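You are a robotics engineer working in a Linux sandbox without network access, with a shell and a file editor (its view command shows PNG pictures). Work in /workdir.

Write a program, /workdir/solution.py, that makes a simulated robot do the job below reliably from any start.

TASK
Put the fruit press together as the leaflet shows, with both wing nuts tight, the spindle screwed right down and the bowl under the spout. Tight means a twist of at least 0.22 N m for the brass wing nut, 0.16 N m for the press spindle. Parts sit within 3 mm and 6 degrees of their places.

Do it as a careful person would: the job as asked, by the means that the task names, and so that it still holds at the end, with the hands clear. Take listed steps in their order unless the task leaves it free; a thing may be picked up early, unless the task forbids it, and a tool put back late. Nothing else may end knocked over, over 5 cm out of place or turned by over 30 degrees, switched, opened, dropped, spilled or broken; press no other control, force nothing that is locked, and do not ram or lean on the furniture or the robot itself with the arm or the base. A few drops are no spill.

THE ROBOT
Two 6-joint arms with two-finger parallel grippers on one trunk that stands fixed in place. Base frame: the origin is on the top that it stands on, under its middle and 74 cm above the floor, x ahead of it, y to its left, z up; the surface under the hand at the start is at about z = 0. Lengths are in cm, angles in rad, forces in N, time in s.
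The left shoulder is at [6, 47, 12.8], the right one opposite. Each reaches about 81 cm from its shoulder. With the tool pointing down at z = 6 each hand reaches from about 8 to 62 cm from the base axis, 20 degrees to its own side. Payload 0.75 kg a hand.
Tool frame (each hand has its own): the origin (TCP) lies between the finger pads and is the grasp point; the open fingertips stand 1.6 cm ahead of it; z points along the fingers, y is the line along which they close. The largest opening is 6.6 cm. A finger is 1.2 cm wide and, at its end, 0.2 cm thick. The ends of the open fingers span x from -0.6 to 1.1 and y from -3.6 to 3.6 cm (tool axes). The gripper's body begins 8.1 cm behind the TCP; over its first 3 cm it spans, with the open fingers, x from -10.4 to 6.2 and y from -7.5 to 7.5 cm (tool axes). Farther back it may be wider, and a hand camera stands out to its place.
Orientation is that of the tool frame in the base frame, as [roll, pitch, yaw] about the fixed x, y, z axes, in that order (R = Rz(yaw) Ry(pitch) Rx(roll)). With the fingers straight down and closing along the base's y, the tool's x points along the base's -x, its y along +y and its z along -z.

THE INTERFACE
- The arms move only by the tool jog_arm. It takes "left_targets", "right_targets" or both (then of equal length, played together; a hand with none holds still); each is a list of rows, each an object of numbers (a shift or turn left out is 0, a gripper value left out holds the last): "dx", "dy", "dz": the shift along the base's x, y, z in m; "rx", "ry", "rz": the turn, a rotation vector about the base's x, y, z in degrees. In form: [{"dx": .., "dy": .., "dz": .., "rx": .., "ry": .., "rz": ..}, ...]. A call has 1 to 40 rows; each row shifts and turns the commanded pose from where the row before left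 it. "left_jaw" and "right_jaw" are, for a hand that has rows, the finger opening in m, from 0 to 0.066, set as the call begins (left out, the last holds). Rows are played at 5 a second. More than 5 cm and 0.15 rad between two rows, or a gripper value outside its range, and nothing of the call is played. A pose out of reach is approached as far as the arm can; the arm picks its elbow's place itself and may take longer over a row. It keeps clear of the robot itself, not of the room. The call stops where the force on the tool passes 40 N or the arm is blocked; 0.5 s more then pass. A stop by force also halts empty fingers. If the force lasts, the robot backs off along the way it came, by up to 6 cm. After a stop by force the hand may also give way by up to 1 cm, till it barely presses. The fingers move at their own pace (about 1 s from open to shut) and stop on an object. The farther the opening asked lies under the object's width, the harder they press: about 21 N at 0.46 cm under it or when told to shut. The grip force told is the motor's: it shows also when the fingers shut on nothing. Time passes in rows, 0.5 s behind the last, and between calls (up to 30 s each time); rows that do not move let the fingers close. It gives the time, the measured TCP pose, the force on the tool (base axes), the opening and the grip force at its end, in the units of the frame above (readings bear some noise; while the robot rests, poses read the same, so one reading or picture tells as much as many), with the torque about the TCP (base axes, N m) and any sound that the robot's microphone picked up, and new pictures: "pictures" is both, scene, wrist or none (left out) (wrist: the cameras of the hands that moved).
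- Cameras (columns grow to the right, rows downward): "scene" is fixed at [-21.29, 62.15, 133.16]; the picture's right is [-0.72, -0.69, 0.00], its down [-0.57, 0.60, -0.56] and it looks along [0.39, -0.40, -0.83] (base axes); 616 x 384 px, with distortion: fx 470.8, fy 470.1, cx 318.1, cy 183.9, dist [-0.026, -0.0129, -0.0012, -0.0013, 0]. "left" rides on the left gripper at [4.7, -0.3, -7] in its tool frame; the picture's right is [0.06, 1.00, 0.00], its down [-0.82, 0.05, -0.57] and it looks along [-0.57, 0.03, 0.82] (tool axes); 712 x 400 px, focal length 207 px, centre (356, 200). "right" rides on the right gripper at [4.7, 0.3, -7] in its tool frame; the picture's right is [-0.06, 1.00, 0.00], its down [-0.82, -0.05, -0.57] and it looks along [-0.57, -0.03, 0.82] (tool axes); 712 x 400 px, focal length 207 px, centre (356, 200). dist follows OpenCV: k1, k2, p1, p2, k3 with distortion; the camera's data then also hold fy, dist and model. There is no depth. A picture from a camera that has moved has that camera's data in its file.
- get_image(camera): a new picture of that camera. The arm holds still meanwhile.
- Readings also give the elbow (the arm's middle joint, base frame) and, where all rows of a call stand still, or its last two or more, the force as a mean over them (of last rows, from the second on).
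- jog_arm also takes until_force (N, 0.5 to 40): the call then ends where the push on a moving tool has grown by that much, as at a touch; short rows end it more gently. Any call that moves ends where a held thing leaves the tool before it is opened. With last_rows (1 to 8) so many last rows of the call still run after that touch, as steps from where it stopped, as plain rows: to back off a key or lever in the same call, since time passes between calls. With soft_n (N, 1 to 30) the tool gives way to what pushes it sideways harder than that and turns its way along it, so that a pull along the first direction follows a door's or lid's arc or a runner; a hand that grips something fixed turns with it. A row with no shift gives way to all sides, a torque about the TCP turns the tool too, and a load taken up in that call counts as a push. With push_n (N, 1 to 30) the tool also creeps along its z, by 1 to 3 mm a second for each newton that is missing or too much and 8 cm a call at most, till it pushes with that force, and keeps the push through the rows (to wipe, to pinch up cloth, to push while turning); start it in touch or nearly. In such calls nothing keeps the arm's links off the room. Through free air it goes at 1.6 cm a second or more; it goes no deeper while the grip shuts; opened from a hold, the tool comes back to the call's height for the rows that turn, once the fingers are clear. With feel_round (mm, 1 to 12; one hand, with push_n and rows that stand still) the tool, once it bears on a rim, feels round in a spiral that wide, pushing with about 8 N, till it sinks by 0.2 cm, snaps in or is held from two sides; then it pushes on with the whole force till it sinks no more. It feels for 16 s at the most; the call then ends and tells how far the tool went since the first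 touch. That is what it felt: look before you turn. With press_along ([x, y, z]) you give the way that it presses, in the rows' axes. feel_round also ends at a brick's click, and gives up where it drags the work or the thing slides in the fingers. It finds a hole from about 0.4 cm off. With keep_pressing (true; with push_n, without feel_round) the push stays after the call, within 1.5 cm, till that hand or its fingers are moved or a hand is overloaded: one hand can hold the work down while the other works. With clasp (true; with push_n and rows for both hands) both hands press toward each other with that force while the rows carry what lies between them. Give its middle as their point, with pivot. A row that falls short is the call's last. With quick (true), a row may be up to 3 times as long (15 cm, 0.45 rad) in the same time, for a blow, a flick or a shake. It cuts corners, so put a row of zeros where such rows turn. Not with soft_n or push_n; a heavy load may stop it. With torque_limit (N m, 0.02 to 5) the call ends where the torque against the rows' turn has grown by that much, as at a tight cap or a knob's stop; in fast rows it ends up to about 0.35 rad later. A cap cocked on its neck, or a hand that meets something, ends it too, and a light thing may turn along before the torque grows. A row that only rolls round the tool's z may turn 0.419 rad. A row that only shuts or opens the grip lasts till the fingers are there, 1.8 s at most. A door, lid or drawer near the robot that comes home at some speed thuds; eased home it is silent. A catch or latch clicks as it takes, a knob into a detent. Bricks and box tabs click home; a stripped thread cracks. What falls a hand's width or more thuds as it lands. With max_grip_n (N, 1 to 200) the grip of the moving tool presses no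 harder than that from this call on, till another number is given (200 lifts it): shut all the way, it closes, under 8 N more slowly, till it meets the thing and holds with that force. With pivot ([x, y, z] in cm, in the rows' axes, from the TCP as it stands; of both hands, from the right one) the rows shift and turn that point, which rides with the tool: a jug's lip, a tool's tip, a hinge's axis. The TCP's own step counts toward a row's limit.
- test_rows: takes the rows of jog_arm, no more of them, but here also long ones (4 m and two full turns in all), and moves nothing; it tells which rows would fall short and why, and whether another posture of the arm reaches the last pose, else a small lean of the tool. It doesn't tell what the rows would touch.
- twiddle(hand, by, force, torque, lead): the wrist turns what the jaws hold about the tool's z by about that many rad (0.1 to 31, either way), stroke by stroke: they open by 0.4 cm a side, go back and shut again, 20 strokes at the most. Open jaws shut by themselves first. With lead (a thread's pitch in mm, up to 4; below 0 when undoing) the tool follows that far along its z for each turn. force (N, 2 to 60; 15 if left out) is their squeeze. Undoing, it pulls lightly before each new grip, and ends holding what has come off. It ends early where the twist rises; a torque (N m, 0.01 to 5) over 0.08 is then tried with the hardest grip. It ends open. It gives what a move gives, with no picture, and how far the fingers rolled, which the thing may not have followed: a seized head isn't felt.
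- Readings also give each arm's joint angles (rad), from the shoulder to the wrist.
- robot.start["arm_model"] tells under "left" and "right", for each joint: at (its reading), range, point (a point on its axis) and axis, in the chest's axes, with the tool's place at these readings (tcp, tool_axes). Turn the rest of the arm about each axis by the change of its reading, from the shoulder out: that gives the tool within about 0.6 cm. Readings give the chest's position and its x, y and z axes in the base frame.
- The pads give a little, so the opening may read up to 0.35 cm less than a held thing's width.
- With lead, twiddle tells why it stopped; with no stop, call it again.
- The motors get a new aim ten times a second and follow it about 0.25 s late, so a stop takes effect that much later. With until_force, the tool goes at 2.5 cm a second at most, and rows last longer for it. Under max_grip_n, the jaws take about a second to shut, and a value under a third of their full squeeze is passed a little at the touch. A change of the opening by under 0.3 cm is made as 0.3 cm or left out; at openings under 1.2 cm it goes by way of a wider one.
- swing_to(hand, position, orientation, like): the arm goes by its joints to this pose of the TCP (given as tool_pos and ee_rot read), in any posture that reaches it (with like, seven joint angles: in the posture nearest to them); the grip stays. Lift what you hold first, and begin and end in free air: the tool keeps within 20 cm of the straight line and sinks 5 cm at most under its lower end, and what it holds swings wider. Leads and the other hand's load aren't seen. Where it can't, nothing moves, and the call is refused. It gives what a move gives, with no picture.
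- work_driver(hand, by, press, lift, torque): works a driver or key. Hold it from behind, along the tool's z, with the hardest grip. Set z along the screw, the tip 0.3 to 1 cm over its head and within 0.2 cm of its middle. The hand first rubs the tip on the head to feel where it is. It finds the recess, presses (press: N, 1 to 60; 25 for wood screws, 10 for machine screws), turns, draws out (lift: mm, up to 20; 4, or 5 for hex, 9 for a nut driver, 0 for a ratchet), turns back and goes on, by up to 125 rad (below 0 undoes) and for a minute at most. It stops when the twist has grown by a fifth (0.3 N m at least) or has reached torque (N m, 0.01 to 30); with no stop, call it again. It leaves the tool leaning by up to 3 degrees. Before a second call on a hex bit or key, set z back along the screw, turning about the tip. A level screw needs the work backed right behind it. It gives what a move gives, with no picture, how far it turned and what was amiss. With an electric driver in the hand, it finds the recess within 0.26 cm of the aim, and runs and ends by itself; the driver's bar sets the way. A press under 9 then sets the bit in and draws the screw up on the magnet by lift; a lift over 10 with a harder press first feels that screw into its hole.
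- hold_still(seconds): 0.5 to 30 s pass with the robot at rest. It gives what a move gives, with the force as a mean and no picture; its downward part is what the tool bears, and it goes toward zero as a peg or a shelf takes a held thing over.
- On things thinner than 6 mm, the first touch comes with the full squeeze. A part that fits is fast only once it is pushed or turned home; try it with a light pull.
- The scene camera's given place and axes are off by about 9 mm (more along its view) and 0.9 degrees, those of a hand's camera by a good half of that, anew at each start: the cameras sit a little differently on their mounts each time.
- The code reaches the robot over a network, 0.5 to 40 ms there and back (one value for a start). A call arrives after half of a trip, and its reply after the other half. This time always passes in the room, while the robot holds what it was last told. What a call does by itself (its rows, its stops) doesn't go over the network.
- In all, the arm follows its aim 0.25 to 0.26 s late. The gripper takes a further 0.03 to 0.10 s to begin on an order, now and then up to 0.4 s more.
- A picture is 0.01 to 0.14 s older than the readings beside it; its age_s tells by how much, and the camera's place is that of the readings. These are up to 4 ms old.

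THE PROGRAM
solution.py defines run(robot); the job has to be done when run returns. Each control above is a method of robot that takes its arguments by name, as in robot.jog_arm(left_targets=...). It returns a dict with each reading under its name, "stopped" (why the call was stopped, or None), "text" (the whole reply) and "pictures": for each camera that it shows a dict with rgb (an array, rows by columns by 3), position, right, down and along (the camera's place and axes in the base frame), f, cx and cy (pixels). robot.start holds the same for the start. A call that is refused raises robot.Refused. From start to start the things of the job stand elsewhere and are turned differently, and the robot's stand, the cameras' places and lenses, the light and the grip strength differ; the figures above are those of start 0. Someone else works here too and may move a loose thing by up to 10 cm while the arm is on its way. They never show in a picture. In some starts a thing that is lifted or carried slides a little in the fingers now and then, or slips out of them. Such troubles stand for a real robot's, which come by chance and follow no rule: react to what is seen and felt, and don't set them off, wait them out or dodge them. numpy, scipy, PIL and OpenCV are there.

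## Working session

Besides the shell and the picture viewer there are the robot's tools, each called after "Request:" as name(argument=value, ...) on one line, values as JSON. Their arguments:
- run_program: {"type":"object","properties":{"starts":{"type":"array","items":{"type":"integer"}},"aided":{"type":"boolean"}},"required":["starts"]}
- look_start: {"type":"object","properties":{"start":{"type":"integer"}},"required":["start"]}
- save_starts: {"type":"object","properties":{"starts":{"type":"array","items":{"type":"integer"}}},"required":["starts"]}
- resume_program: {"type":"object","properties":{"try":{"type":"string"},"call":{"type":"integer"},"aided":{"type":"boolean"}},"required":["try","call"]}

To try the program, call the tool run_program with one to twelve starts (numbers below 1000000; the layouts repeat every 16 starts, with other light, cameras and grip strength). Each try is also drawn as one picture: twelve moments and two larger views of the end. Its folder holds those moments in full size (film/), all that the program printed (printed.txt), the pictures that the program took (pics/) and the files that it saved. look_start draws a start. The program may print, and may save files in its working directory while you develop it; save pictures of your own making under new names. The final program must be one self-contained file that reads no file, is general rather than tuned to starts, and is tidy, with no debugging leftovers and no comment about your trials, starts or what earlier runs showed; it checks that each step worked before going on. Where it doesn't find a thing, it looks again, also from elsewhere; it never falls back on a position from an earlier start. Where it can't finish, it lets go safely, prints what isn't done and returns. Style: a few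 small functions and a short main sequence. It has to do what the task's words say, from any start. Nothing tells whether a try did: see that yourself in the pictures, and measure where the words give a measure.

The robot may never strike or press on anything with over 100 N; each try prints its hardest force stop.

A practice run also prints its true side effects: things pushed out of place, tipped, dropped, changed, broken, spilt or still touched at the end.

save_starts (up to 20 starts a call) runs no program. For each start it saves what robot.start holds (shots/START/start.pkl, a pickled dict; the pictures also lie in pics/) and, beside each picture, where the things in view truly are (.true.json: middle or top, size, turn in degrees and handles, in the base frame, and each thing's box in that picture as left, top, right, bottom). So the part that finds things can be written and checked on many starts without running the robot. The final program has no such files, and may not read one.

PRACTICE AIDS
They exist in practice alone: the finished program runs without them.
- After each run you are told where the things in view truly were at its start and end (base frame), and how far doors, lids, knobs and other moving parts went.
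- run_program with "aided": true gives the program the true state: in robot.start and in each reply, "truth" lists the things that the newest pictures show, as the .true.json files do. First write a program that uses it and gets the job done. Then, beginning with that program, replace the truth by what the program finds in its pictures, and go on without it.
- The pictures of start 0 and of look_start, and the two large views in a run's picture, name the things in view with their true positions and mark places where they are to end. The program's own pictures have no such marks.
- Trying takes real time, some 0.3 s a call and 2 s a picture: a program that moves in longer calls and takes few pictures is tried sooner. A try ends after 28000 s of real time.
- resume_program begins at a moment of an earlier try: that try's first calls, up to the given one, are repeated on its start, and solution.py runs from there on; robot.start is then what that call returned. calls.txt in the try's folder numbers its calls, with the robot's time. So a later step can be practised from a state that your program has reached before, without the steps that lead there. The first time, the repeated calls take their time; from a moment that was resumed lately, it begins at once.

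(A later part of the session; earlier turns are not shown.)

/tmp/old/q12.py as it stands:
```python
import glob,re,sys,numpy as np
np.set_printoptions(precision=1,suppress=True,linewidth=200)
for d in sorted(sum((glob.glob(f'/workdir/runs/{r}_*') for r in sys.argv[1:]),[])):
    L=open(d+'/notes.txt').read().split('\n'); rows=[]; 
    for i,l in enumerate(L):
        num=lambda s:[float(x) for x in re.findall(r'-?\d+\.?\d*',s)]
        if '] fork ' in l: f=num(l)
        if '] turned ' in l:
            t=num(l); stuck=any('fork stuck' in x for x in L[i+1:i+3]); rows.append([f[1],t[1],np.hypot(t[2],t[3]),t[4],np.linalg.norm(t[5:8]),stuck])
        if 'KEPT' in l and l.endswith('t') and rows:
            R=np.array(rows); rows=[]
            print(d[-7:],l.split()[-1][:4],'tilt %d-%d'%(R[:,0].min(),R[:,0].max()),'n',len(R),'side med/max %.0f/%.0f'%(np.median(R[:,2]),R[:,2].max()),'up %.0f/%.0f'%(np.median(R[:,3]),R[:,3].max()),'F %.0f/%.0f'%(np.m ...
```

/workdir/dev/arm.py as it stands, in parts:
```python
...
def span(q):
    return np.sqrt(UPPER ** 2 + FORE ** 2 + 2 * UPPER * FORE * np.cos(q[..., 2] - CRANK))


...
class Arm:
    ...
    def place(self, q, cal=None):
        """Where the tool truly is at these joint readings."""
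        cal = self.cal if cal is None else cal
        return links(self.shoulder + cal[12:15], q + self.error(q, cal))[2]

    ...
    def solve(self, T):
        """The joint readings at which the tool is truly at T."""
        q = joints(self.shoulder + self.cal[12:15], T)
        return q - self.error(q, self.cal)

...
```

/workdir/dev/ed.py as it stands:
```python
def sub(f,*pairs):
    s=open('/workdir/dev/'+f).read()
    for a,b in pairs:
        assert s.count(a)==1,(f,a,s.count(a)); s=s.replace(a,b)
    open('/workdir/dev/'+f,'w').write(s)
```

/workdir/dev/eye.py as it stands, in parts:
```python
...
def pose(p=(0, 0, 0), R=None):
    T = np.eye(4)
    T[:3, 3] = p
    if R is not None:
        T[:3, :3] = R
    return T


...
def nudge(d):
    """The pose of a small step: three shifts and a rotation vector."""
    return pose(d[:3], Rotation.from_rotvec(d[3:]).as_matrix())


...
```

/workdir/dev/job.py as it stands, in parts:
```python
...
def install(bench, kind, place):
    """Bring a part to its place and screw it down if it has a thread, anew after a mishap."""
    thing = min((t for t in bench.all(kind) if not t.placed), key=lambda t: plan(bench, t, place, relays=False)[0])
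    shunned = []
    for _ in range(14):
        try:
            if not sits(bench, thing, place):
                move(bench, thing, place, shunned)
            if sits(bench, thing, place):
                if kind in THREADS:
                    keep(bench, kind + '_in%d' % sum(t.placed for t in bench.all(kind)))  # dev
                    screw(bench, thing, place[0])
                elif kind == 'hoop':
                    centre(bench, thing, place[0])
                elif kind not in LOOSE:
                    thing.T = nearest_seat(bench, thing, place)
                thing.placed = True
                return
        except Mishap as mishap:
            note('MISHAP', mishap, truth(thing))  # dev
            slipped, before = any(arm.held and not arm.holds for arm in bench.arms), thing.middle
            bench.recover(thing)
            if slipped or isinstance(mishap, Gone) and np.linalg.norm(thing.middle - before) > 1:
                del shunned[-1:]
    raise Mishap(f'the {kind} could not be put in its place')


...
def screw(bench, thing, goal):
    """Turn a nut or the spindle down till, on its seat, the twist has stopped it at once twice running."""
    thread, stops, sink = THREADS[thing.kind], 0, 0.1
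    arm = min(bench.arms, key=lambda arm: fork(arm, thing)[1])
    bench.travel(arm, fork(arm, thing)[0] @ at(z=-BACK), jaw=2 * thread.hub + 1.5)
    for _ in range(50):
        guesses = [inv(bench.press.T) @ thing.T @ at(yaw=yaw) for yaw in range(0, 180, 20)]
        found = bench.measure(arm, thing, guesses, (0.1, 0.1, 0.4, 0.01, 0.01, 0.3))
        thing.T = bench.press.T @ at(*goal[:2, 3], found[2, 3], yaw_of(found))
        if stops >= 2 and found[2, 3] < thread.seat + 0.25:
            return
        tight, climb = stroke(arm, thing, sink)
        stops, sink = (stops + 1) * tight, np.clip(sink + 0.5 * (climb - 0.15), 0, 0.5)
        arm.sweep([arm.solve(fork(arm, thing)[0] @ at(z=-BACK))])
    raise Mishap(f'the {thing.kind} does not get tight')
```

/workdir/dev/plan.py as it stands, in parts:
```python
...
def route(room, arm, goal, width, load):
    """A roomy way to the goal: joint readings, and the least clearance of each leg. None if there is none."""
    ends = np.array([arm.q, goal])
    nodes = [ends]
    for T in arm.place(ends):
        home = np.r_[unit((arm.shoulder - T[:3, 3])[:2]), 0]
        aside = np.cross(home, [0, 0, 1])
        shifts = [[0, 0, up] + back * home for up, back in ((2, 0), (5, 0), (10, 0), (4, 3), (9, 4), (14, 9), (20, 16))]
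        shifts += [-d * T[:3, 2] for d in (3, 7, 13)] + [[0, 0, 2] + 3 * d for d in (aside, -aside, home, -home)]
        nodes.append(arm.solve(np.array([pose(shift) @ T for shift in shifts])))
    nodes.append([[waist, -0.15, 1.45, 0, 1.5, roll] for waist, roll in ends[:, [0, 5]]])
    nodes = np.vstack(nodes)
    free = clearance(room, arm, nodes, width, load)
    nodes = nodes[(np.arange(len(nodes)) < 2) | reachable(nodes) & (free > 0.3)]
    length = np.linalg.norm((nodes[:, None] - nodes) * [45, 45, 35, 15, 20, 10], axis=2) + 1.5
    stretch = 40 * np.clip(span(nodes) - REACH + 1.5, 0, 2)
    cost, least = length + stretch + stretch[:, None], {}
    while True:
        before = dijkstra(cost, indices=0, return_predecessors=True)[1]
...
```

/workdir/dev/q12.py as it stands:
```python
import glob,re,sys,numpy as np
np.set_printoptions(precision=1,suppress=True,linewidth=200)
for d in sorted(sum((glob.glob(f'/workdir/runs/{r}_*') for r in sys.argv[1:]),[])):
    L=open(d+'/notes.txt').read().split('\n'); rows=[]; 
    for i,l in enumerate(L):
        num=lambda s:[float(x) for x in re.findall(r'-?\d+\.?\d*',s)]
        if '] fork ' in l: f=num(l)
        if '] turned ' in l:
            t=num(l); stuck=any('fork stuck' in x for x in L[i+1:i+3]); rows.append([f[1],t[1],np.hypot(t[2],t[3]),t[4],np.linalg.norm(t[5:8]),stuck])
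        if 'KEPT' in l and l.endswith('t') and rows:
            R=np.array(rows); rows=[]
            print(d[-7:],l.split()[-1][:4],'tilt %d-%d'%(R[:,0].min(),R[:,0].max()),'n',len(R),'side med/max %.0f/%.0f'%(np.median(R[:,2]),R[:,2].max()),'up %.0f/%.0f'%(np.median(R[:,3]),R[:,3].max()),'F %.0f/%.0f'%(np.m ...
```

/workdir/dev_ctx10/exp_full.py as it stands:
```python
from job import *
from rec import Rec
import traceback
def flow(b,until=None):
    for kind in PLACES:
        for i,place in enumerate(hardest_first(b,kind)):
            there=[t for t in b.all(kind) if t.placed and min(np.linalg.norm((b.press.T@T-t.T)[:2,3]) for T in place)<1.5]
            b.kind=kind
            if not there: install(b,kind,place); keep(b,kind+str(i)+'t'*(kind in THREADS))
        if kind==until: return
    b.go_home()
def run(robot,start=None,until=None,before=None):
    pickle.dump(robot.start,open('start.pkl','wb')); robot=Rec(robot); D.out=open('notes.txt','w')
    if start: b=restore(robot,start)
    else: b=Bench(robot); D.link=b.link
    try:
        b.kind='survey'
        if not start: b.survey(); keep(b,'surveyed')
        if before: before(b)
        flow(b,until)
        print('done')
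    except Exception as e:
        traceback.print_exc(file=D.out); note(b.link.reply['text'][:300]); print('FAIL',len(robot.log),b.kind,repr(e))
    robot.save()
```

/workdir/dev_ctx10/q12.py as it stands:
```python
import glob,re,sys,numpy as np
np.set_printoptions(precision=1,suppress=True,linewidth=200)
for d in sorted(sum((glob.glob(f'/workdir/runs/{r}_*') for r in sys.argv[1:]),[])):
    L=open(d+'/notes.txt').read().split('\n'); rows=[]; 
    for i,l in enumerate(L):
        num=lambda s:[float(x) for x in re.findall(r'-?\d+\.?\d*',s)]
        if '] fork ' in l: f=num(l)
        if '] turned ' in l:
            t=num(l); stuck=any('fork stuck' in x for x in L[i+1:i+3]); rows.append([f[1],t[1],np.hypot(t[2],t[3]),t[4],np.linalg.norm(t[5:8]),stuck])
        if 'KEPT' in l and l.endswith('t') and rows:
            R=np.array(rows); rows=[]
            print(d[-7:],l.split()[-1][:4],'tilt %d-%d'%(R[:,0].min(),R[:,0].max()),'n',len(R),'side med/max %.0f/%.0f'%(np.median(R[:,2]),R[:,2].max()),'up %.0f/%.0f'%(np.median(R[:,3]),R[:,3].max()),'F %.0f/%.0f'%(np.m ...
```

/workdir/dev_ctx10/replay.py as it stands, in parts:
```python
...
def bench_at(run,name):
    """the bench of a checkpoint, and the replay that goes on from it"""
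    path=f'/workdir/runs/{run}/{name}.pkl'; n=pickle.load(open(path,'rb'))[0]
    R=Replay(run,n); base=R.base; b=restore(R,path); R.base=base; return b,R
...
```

```bash
cd /workdir/dev; cp plan.py /tmp/plan_old.py; python - <<'EOF'
from ed import sub
sub('plan.py',("""        nodes.append(arm.solve(np.array([pose(shift) @ T for shift in shifts])))
""","""        leaning = [pose(T[:3, 3] + [0, 0, up], nudge(np.r_[0, 0, 0, -0.025 * up * aside])[:3, :3] @ T[:3, :3])
                   for up in (3, 7)]
        nodes.append(arm.solve(np.array([pose(shift) @ T for shift in shifts] + leaning)))
"""))
EOF
cat > v2.py <<'EOF'
from replay import *
import exp_full,hands,job,sys,io,plan as P
os.chdir('/tmp')
b,R=bench_at(*sys.argv[1:3]); D.out=io.StringIO()
job.keep=exp_full.keep=lambda *a:None; hands.show=lambda *a,**k:None
import importlib.util
spec=importlib.util.spec_from_file_location('po','/tmp/plan_old.py'); po=importlib.util.module_from_spec(spec); spec.loader.exec_module(po)
def route(room,arm,goal,width,load):
    r=po.route(room,arm,goal,width,load)
    n=P.route(room,arm,goal,width,load)
    print('old',r and [round(float(g),1) for _,g in r],'new',n and [(round(float(g),2),round(float(span(q)),1),arm.place(q)[:3,3].round(1)) for q,g in n])
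    if r is None: sys.exit()
    return r
hands.route=route
exp_full.flow(b)
EOF
python v2.py 044_start76 stave6; python v2.py 044_start74 stave5
```

```text
old [0.4, 3.1] new [(0.45, 56.3, array([34.7, -2.2, 22.8])), (2.65, 28.0, array([28.9, 31.7, 15.3]))]
old None new [(1.72, 56.9, array([29.9,  7.1, 37.2])), (1.85, 58.5, array([38.1, -6.6, 24.2])), (0.25, 58.9, array([38.1, -6.6, 17.2]))]
old [1.3, 2.7, 3.1] new [(1.27, 57.7, array([28.7,  1.1, 26.5])), (2.62, 57.3, array([45.7, 18.1, 21.6])), (3.05, 57.0, array([45.7, 18.1, 14.6]))]
old None new [(1.25, 53.7, array([41.2, 15.4, 18.3])), (2.6, 53.2, array([38.2, 18. , 20.3])), (2.65, 56.4, array([26.6,  2.7, 37.4])), (1.85, 58.7, array([ 33.3, -11.8,  24.4])), (0.25, 59.1, array([ 33.3, -11.8,  17.4]))]
```

```bash
cd /workdir/dev; grep -n -E "\] (fork|turned|MISHAP|measure nut|KEPT nut|!!)" /workdir/runs/044_start64/notes.txt | cut -d: -f2- | cut -c1-170 | sed -n 1,62p; python q12.py 044 042 | awk '$0!~/tilt 0-0/'
```

```text
[638] measure nut 0.65 [ 0.03 11.88 18.63] -125.95 0.82 T [ 0.  11.8 19.7] y-126 t0 f18.6
[638] KEPT nut_in0
[641] measure nut 0.6 [ 0.08 11.93 18.6 ] -126.09 0.66 T [ 0.  11.8 19.7] y-126 t0 f18.6
[648] fork 14 [ 0.2  1.8  1.4 -0.1 -0.1  0.2] -110.44 0.1
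[649] turned 179.54 [ 0.4  3.  -3.3] [-1.4  1.2 -0.5] [-0.01, 0.1, 0.05] 2.38
[656] measure nut 0.59 [ 0.04 11.93 18.6 ] 55.62 0.15 T [ 0.  11.8 19.6] y56 t0 f18.6
[662] fork 14 [-1.   0.4  1.8 -0.   0.1 -0. ] -112.07 0.0
[663] turned 179.51 [-11.2  -1.2   9.7] [-6.3  6.4  0.4] [0.03, 0.05, 0.18] 2.27
[666] MISHAP fork stuck [-11.8   0.   10.  -19.1  26.3 148.2] [ -8.8  11.3 -14.7]
[672] measure nut 0.54 [ 0.13 11.99 18.45] -54.22 0.46 T [ 0.  11.8 19.6] y-54 t0 f18.5
[678] fork 14 [-2.6 -0.2 -3.7  0.5  0.3 -0.1] -2.4 0.47
[679] turned 120.4 [-2.5  0.5 -8.6] [ 0.2 -1.1 -0.2] [-0.05, -0.04, 0.08] 2.35
[684] measure nut 0.61 [-0.   11.84 18.38] 177.37 0.09 T [ 0.  11.8 19.6] y177 t0 f18.5
[690] fork 14 [-1.4  1.  -2.1  0.4  0.4 -0.2] -53.65 0.0
[691] turned 171.28 [2.6 2.2 2.1] [ 0.   1.4 -0.7] [-0.09, 0.06, 0.07] 2.4
[698] measure nut 0.61 [ 0.03 11.86 18.4 ] -173.96 0.51 T [ 0.  11.8 19.5] y7 t0 f18.4
[704] fork 14 [-0.8  0.2 -1.2  0.3  0.2  0.1] -62.66 0.03
[705] turned 179.16 [-0.2  3.7  6.6] [-3.9  4.1 -2. ] [-0.05, -0.01, 0.05] 2.4
[712] measure nut 0.61 [-0.01 11.84 18.33] 10.9 0.45 T [ 0.  11.8 19.4] y-169 t0 f18.4
[720] fork 14 [ 0.2  0.2 -1.7 -0.2  0.2  0.2] -67.44 0.31
[721] turned 179.41 [ 4.3  1.7 -3.4] [ 1.4 -3.7 -1.8] [-0.02, 0.07, 0.13] 2.38
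[726] measure nut 0.58 [-0.   11.87 18.18] 9.15 0.53 T [ 0.  11.8 19.4] y10 t0 f18.3
[732] fork 14 [-0.8  0.9 -0.9 -0.2 -0.1 -0.1] -65.47 0.06
[733] turned 179.08 [1.8 3.8 5.5] [ 5.  -3.6  8.9] [-0.11, 0.43, 0.1] 2.46
[739] measure nut 0.57 [ 0.03 11.86 18.16] -163.13 0.09 T [ 0.  11.8 19.3] y-163 t0 f18.3
[745] fork 14 [-0.1  1.2  0.9  0.1  0.5  0. ] -73.21 0.27
[746] turned 179.56 [ 4.3  1.3 -5. ] [ 0.5 -0.1  2.2] [-0.05, 0.07, 0.11] 2.38
[753] measure nut 0.57 [-0.02 11.86 18.04] 14.27 0.32 T [ 0.  11.8 19.2] y14 t0 f18.2
[760] fork 12 [-1.8  1.8  2.1  0.2  0.2 -0.1] -70.68 0.0
[761] !! '' stopped in row 32 (left hand): the force on the tool passed its limit at 40 N (the readings are from after the stop); the commanded pose is now the measured o
[761] turned 162.8 [-8.8  3.6 13.7] [ 1.  -1.5 -2.5] [0.11, -0.02, -0.01] 2.4
[764] MISHAP fork stuck [-10.2   5.9  13.6 -18.   24.4 167. ] [ -4.8   5.4 -14.1]
[769] measure nut 0.54 [ 0.03 11.8  17.91] -84.68 0.06 T [ 0.  11.8 19.2] y-85 t0 f18.2
[776] fork 12 [-0.1  0.4  2.9  0.1 -0.2  0.1] -151.84 0.5
[777] turned 179.69 [7.3 7.2 6.6] [ 4.2 -2.4  4.2] [0.01, -0.03, 0.09] 2.35
[782] measure nut 0.42 [-0.03 11.87 18.02] -145.74 0.34 T [ 0.  11.8 19.2] y-145 t0 f18.1
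[789] fork 12 [ 1.2  1.8  2.5 -0.   0.1  0.2] -90.73 0.5
[790] turned 179.46 [-0.2  1.2  0.6] [ 3.7 -5.   2.7] [0.06, 0.07, 0.1] 2.35
[795] measure nut 0.51 [ 0.02 11.88 17.94] 32.27 0.27 T [ 0.  11.8 19.1] y32 t0 f18.1
[801] fork 12 [ 0.1 -1.   1.8 -0.2 -0.2  0. ] -88.8 0.46
[802] turned 179.72 [-1.5  2.6  6. ] [0.1 0.7 6.4] [0.04, 0.17, 0.07] 2.32
[807] measure nut 0.55 [ 0.03 11.88 17.95] -118.92 0.08 T [ 0.  11.8 19.1] y-119 t0 f18.0
[814] fork 12 [ 0.6 -0.2 -1.3 -0.2 -0.9 -0.2] -117.43 0.5
[815] turned 179.78 [-0.8  0.5 -2.5] [-3.5  2.4  0. ] [-0.03, 0.07, 0.04] 2.35
[822] measure nut 0.53 [ 0.01 11.88 17.96] 58.16 0.23 T [ 0.  11.8 19. ] y58 t0 f18.0
[830] fork 12 [-0.1 -1.7  3.  -0.7 -0.4 -0. ] -114.69 0.31
[831] turned 178.85 [-1.5 -2.  -2.5] [ 0.9 -0.9  7.6] [-0.06, 0.27, 0.37] 2.43
[838] measure nut 0.53 [ 0.02 11.9  17.89] -121.26 0.12 T [ 0.  11.8 19. ] y-121 t0 f17.9
[843] fork 12 [0.4 2.3 1.  0.1 0.1 0.1] -115.09 0.11
[844] !! '' stopped in row 10 (left hand): the torque grew by the amount asked; the commanded pose is now the measured one []
[844] turned 9.52 [4.1 4.  2.9] [-4.4  6.2 -2.5] [-0.04, -0.03, -0.04] 2.65
[850] measure nut 0.56 [ 0.17 11.87 17.64] 51.6 0.34 T [ 0.  11.8 19. ] y-128 t0 f17.9
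[858] fork 12 [ 0.8  3.8  1.1 -0.  -0.1  0.1] -107.86 0.18
[859] !! '' stopped in row 9 (left hand): the torque grew by the amount asked; the commanded pose is now the measured one []
[859] turned 4.14 [3.7 1.  1.9] [-1.1 -1.6  0.9] [-0.02, 0.09, 0.23] 2.48
[864] measure nut 0.58 [ 0.12 11.82 17.69] 49.9 0.32 T [ 0.  11.8 19. ] y-130 t0 f17.9
[864] KEPT nut0t
[911] measure nut 0.6 [ -0.07 -11.92  18.56] 114.41 0.19 T [  0.  -11.8  19.7] y-66 t0 f18.6
[911] KEPT nut_in1
[913] measure nut 0.63 [  0.01 -11.82  18.58] 114.3 0.52 T [  0.  -11.8  19.7] y-66 t0 f18.6
[917] fork 0 [ 0.3 -0.5  0.8  0.2  0.1 -0.1] -78.16 0.1
[918] turned 179.77 [-2.1 -0.2  1. ] [ 0.9  1.9 -1.2] [0.03, -0.01, 0.11] 2.13
start48 nut0 tilt 12-12 n 17 side med/max 6/10 up 3/11 F 4/13 stuck 0
start48 spin tilt 0-6 n 13 side med/max 2/4 up 3/8 F 4/6 stuck 0
start49 spin tilt 12-18 n 13 side med/max 3/6 up -2/9 F 2/7 stuck 0
start50 spin tilt 2-8 n 12 side med/max 3/4 up 2/12 F 4/10 stuck 0
start51 nut0 tilt 14-16 n 15 side med/max 4/6 up -0/3 F 2/10 stuck 0
start51 spin tilt 0-6 n 13 side med/max 3/5 up 2/10 F 3/7 stuck 0
start53 spin tilt 18-24 n 15 side med/max 3/16 up -5/8 F 5/9 stuck 0
start55 nut0 tilt 14-16 n 17 side med/max 3/22 up -2/12 F 6/16 stuck 1
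start56 nut0 tilt 14-14 n 15 side med/max 3/29 up -1/14 F 4/7 stuck 0
start56 spin tilt 2-8 n 13 side med/max 3/5 up 2/8 F 3/6 stuck 0
start60 spin tilt 18-24 n 15 side med/max 1/4 up -5/3 F 4/9 stuck 0
start61 spin tilt 0-2 n 13 side med/max 2/4 up 4/6 F 4/7 stuck 0
start62 nut0 tilt 16-16 n 15 side med/max 2/4 up -1/4 F 4/8 stuck 0
start62 spin tilt 2-8 n 12 side med/max 3/4 up 1/8 F 3/7 stuck 0
start64 nut0 tilt 12-14 n 16 side med/max 4/11 up 2/14 F 5/11 stuck 2
start64 spin tilt 0-6 n 13 side med/max 2/4 up 2/6 F 3/9 stuck 0
start65 spin tilt 12-18 n 14 side med/max 2/4 up -2/5 F 3/8 stuck 0
start67 nut0 tilt 14-16 n 15 side med/max 2/28 up -0/5 F 4/12 stuck 0
start67 spin tilt 0-6 n 12 side med/max 3/5 up 1/8 F 3/6 stuck 0
start68 spin tilt 18-24 n 13 side med/max 3/4 up -5/1 F 5/8 stuck 0
start69 spin tilt 18-24 n 15 side med/max 3/17 up -3/2 F 5/10 stuck 0
start70 nut0 tilt 16-16 n 15 side med/max 2/4 up -3/9 F 3/6 stuck 0
start70 spin tilt 2-8 n 12 side med/max 3/5 up 2/6 F 4/7 stuck 0
start72 nut0 tilt 14-14 n 16 side med/max 3/25 up -0/11 F 4/15 stuck 0
start72 spin tilt 2-8 n 13 side med/max 3/4 up 2/16 F 3/9 stuck 0
start73 spin tilt 18-24 n 16 side med/max 2/27 up -5/4 F 4/8 stuck 0
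start74 spin tilt 2-10 n 13 side med/max 3/5 up 2/8 F 3/7 stuck 0
start75 spin tilt 2-10 n 12 side med/max 3/5 up 2/8 F 3/7 stuck 0
start76 spin tilt 18-24 n 15 side med/max 2/21 up -3/10 F 4/9 stuck 0
```

```bash
cd /workdir/dev; python - <<'EOF'
from ed import sub
sub('job.py',("np.clip(sink + 0.5 * (climb - 0.15), 0, 0.5)","np.clip(sink + max(0.5 * (climb - 0.15), -0.12), 0, 0.5)"))
sub('main.py',("""    except Mishap as mishap:
        print(f'Stopped: {mishap}. Not done: {", ".join(left)}.')
""","""    except Exception as trouble:
        print(f'Stopped: {trouble}. Not done: {", ".join(left)}.')
"""))
EOF
grep -n "leaning" -A1 plan.py; python u5.py /workdir/dev 2>&1 | tail -17 | cut -c1-200; mkdir -p ../dev_ctx11; cp arm.py eye.py parts.py sight.py plan.py hands.py job.py main.py head.txt build.py ../dev_ctx11/
```

```text
81:        leaning = [pose(T[:3, 3] + [0, 0, up], nudge(np.r_[0, 0, 0, -0.025 * up * aside])[:3, :3] @ T[:3, :3])
82-                   for up in (3, 7)]
83:        nodes.append(arm.solve(np.array([pose(shift) @ T for shift in shifts] + leaning)))
84-    nodes.append([[waist, -0.15, 1.45, 0, 1.5, roll] for waist, roll in ends[:, [0, 5]]])
0 gr 13.3l24 | pl 4.0R8 | bl 4.0R8 | st 9.7l8 | ho 8.0l8 | be 4.1R8 | nu 4.2R8 | nu 4.1R8 | sp 4.8R26 | bo 4.0R8
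1 gr 4.0L8 | pl 4.0R8 | bl 6.6R32 | st 5.0L16 | ho 4.0L8 | be 6.7R8 | nu 4.2R0 | nu 4.1R8 | sp 4.7R9 | bo 4.0R8
2 gr 4.0L8 | pl 4.9L24 | bl 7.0R24 | st 5.2L0 | ho 4.0L8 | be 8.3r8 | nu 4.7R0 | nu 4.1R8 | sp 8.0R6 | bo 4.0R8
3 gr 5.4L16 | pl 6.2R40 | bl 5.8L32 | st 5.0L8 | ho 4.0L8 | be 8.1r8 | nu 6.4R16 | nu 5.1R24 | sp 4.5R27 | bo 4.2L16
4 gr 4.4L16 | pl 4.3R16 | bl 4.6R24 | st 5.0L24 | ho 4.0L8 | be 5.1R32 | nu 4.1R8 | nu 4.1R8 | sp 4.5R29 | bo 4.0R8
5 gr 4.4L16 | pl 4.2R16 | bl 4.6R24 | st 5.2L24 | ho 4.1L8 | be 5.1R32 | nu 4.1R8 | nu 4.1R8 | sp 8.1R5 | bo 4.0R8
6 gr 4.0L8 | pl 6.2R40 | bl 7.8L48 | st 4.1L8 | ho 4.0L8 | be 8.2r8 | nu 5.5R16 | nu 5.1R24 | sp 7.9R48 | bo 4.0L8
7 gr 9.3L8 | pl 6.2R40 | bl 8.8r8 | st 4.0L8 | ho 4.0L8 | be 8.4r0 | nu 5.7R24 | nu 5.2R24 | sp 7.7R48 | bo 4.8R24
8 gr 8.0l8 | pl 4.0R8 | bl 4.0R8 | st 11.4l8w | ho 8.0l8 | be 4.0R8 | nu 4.2R8 | nu 4.2R8 | sp 8.0R6 | bo 4.0R8
9 gr 9.5L16 | pl 4.2R16 | bl 5.4R16 | st 5.6L24 | ho 4.0L8 | be 6.8R16 | nu 4.1R8 | nu 4.1R8 | sp 4.0R29 | bo 4.0R8
10 gr 4.8L16 | pl 4.0R8 | bl 4.1R8 | st 5.3L24 | ho 4.2L16 | be 4.1R8 | nu 4.2R0 | nu 7.6R16 | sp 4.2R17 | bo 4.1R0
11 gr 4.0L8 | pl 4.5R16 | bl 4.6R24 | st 4.7L8 | ho 4.0L8 | be 8.3r0 | nu 7.0R8 | nu 4.1R8 | sp 4.6R12 | bo 4.0R8
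12 gr 4.5L16 | pl 4.2R16 | bl 4.6R16 | st 5.9L24 | ho 4.2L8 | be 5.6R24 | nu 4.1R8 | nu 4.7R8 | sp 4.1R19 | bo 4.0R8
13 gr 4.0L8 | pl 4.2L16 | bl 4.4R16 | st 4.0L8 | ho 4.0L8 | be 5.4R24 | nu 9.0R24 | nu 4.1R8 | sp 4.0R28 | bo 4.4R8
14 gr 4.5L8 | pl 4.5L24 | bl 10.4r32 | st 4.0L8 | ho 4.0L8 | be 8.0r8 | nu 5.1R24 | nu 6.7R24 | sp 8.0R4 | bo 4.2L16
15 gr 4.0L8 | pl 4.5R24 | bl 5.3R24 | st 4.1L8 | ho 4.0L8 | be 5.3R32 | nu 4.1R8 | nu 9.6R8w | sp 8.0R5 | bo 4.0R8
```

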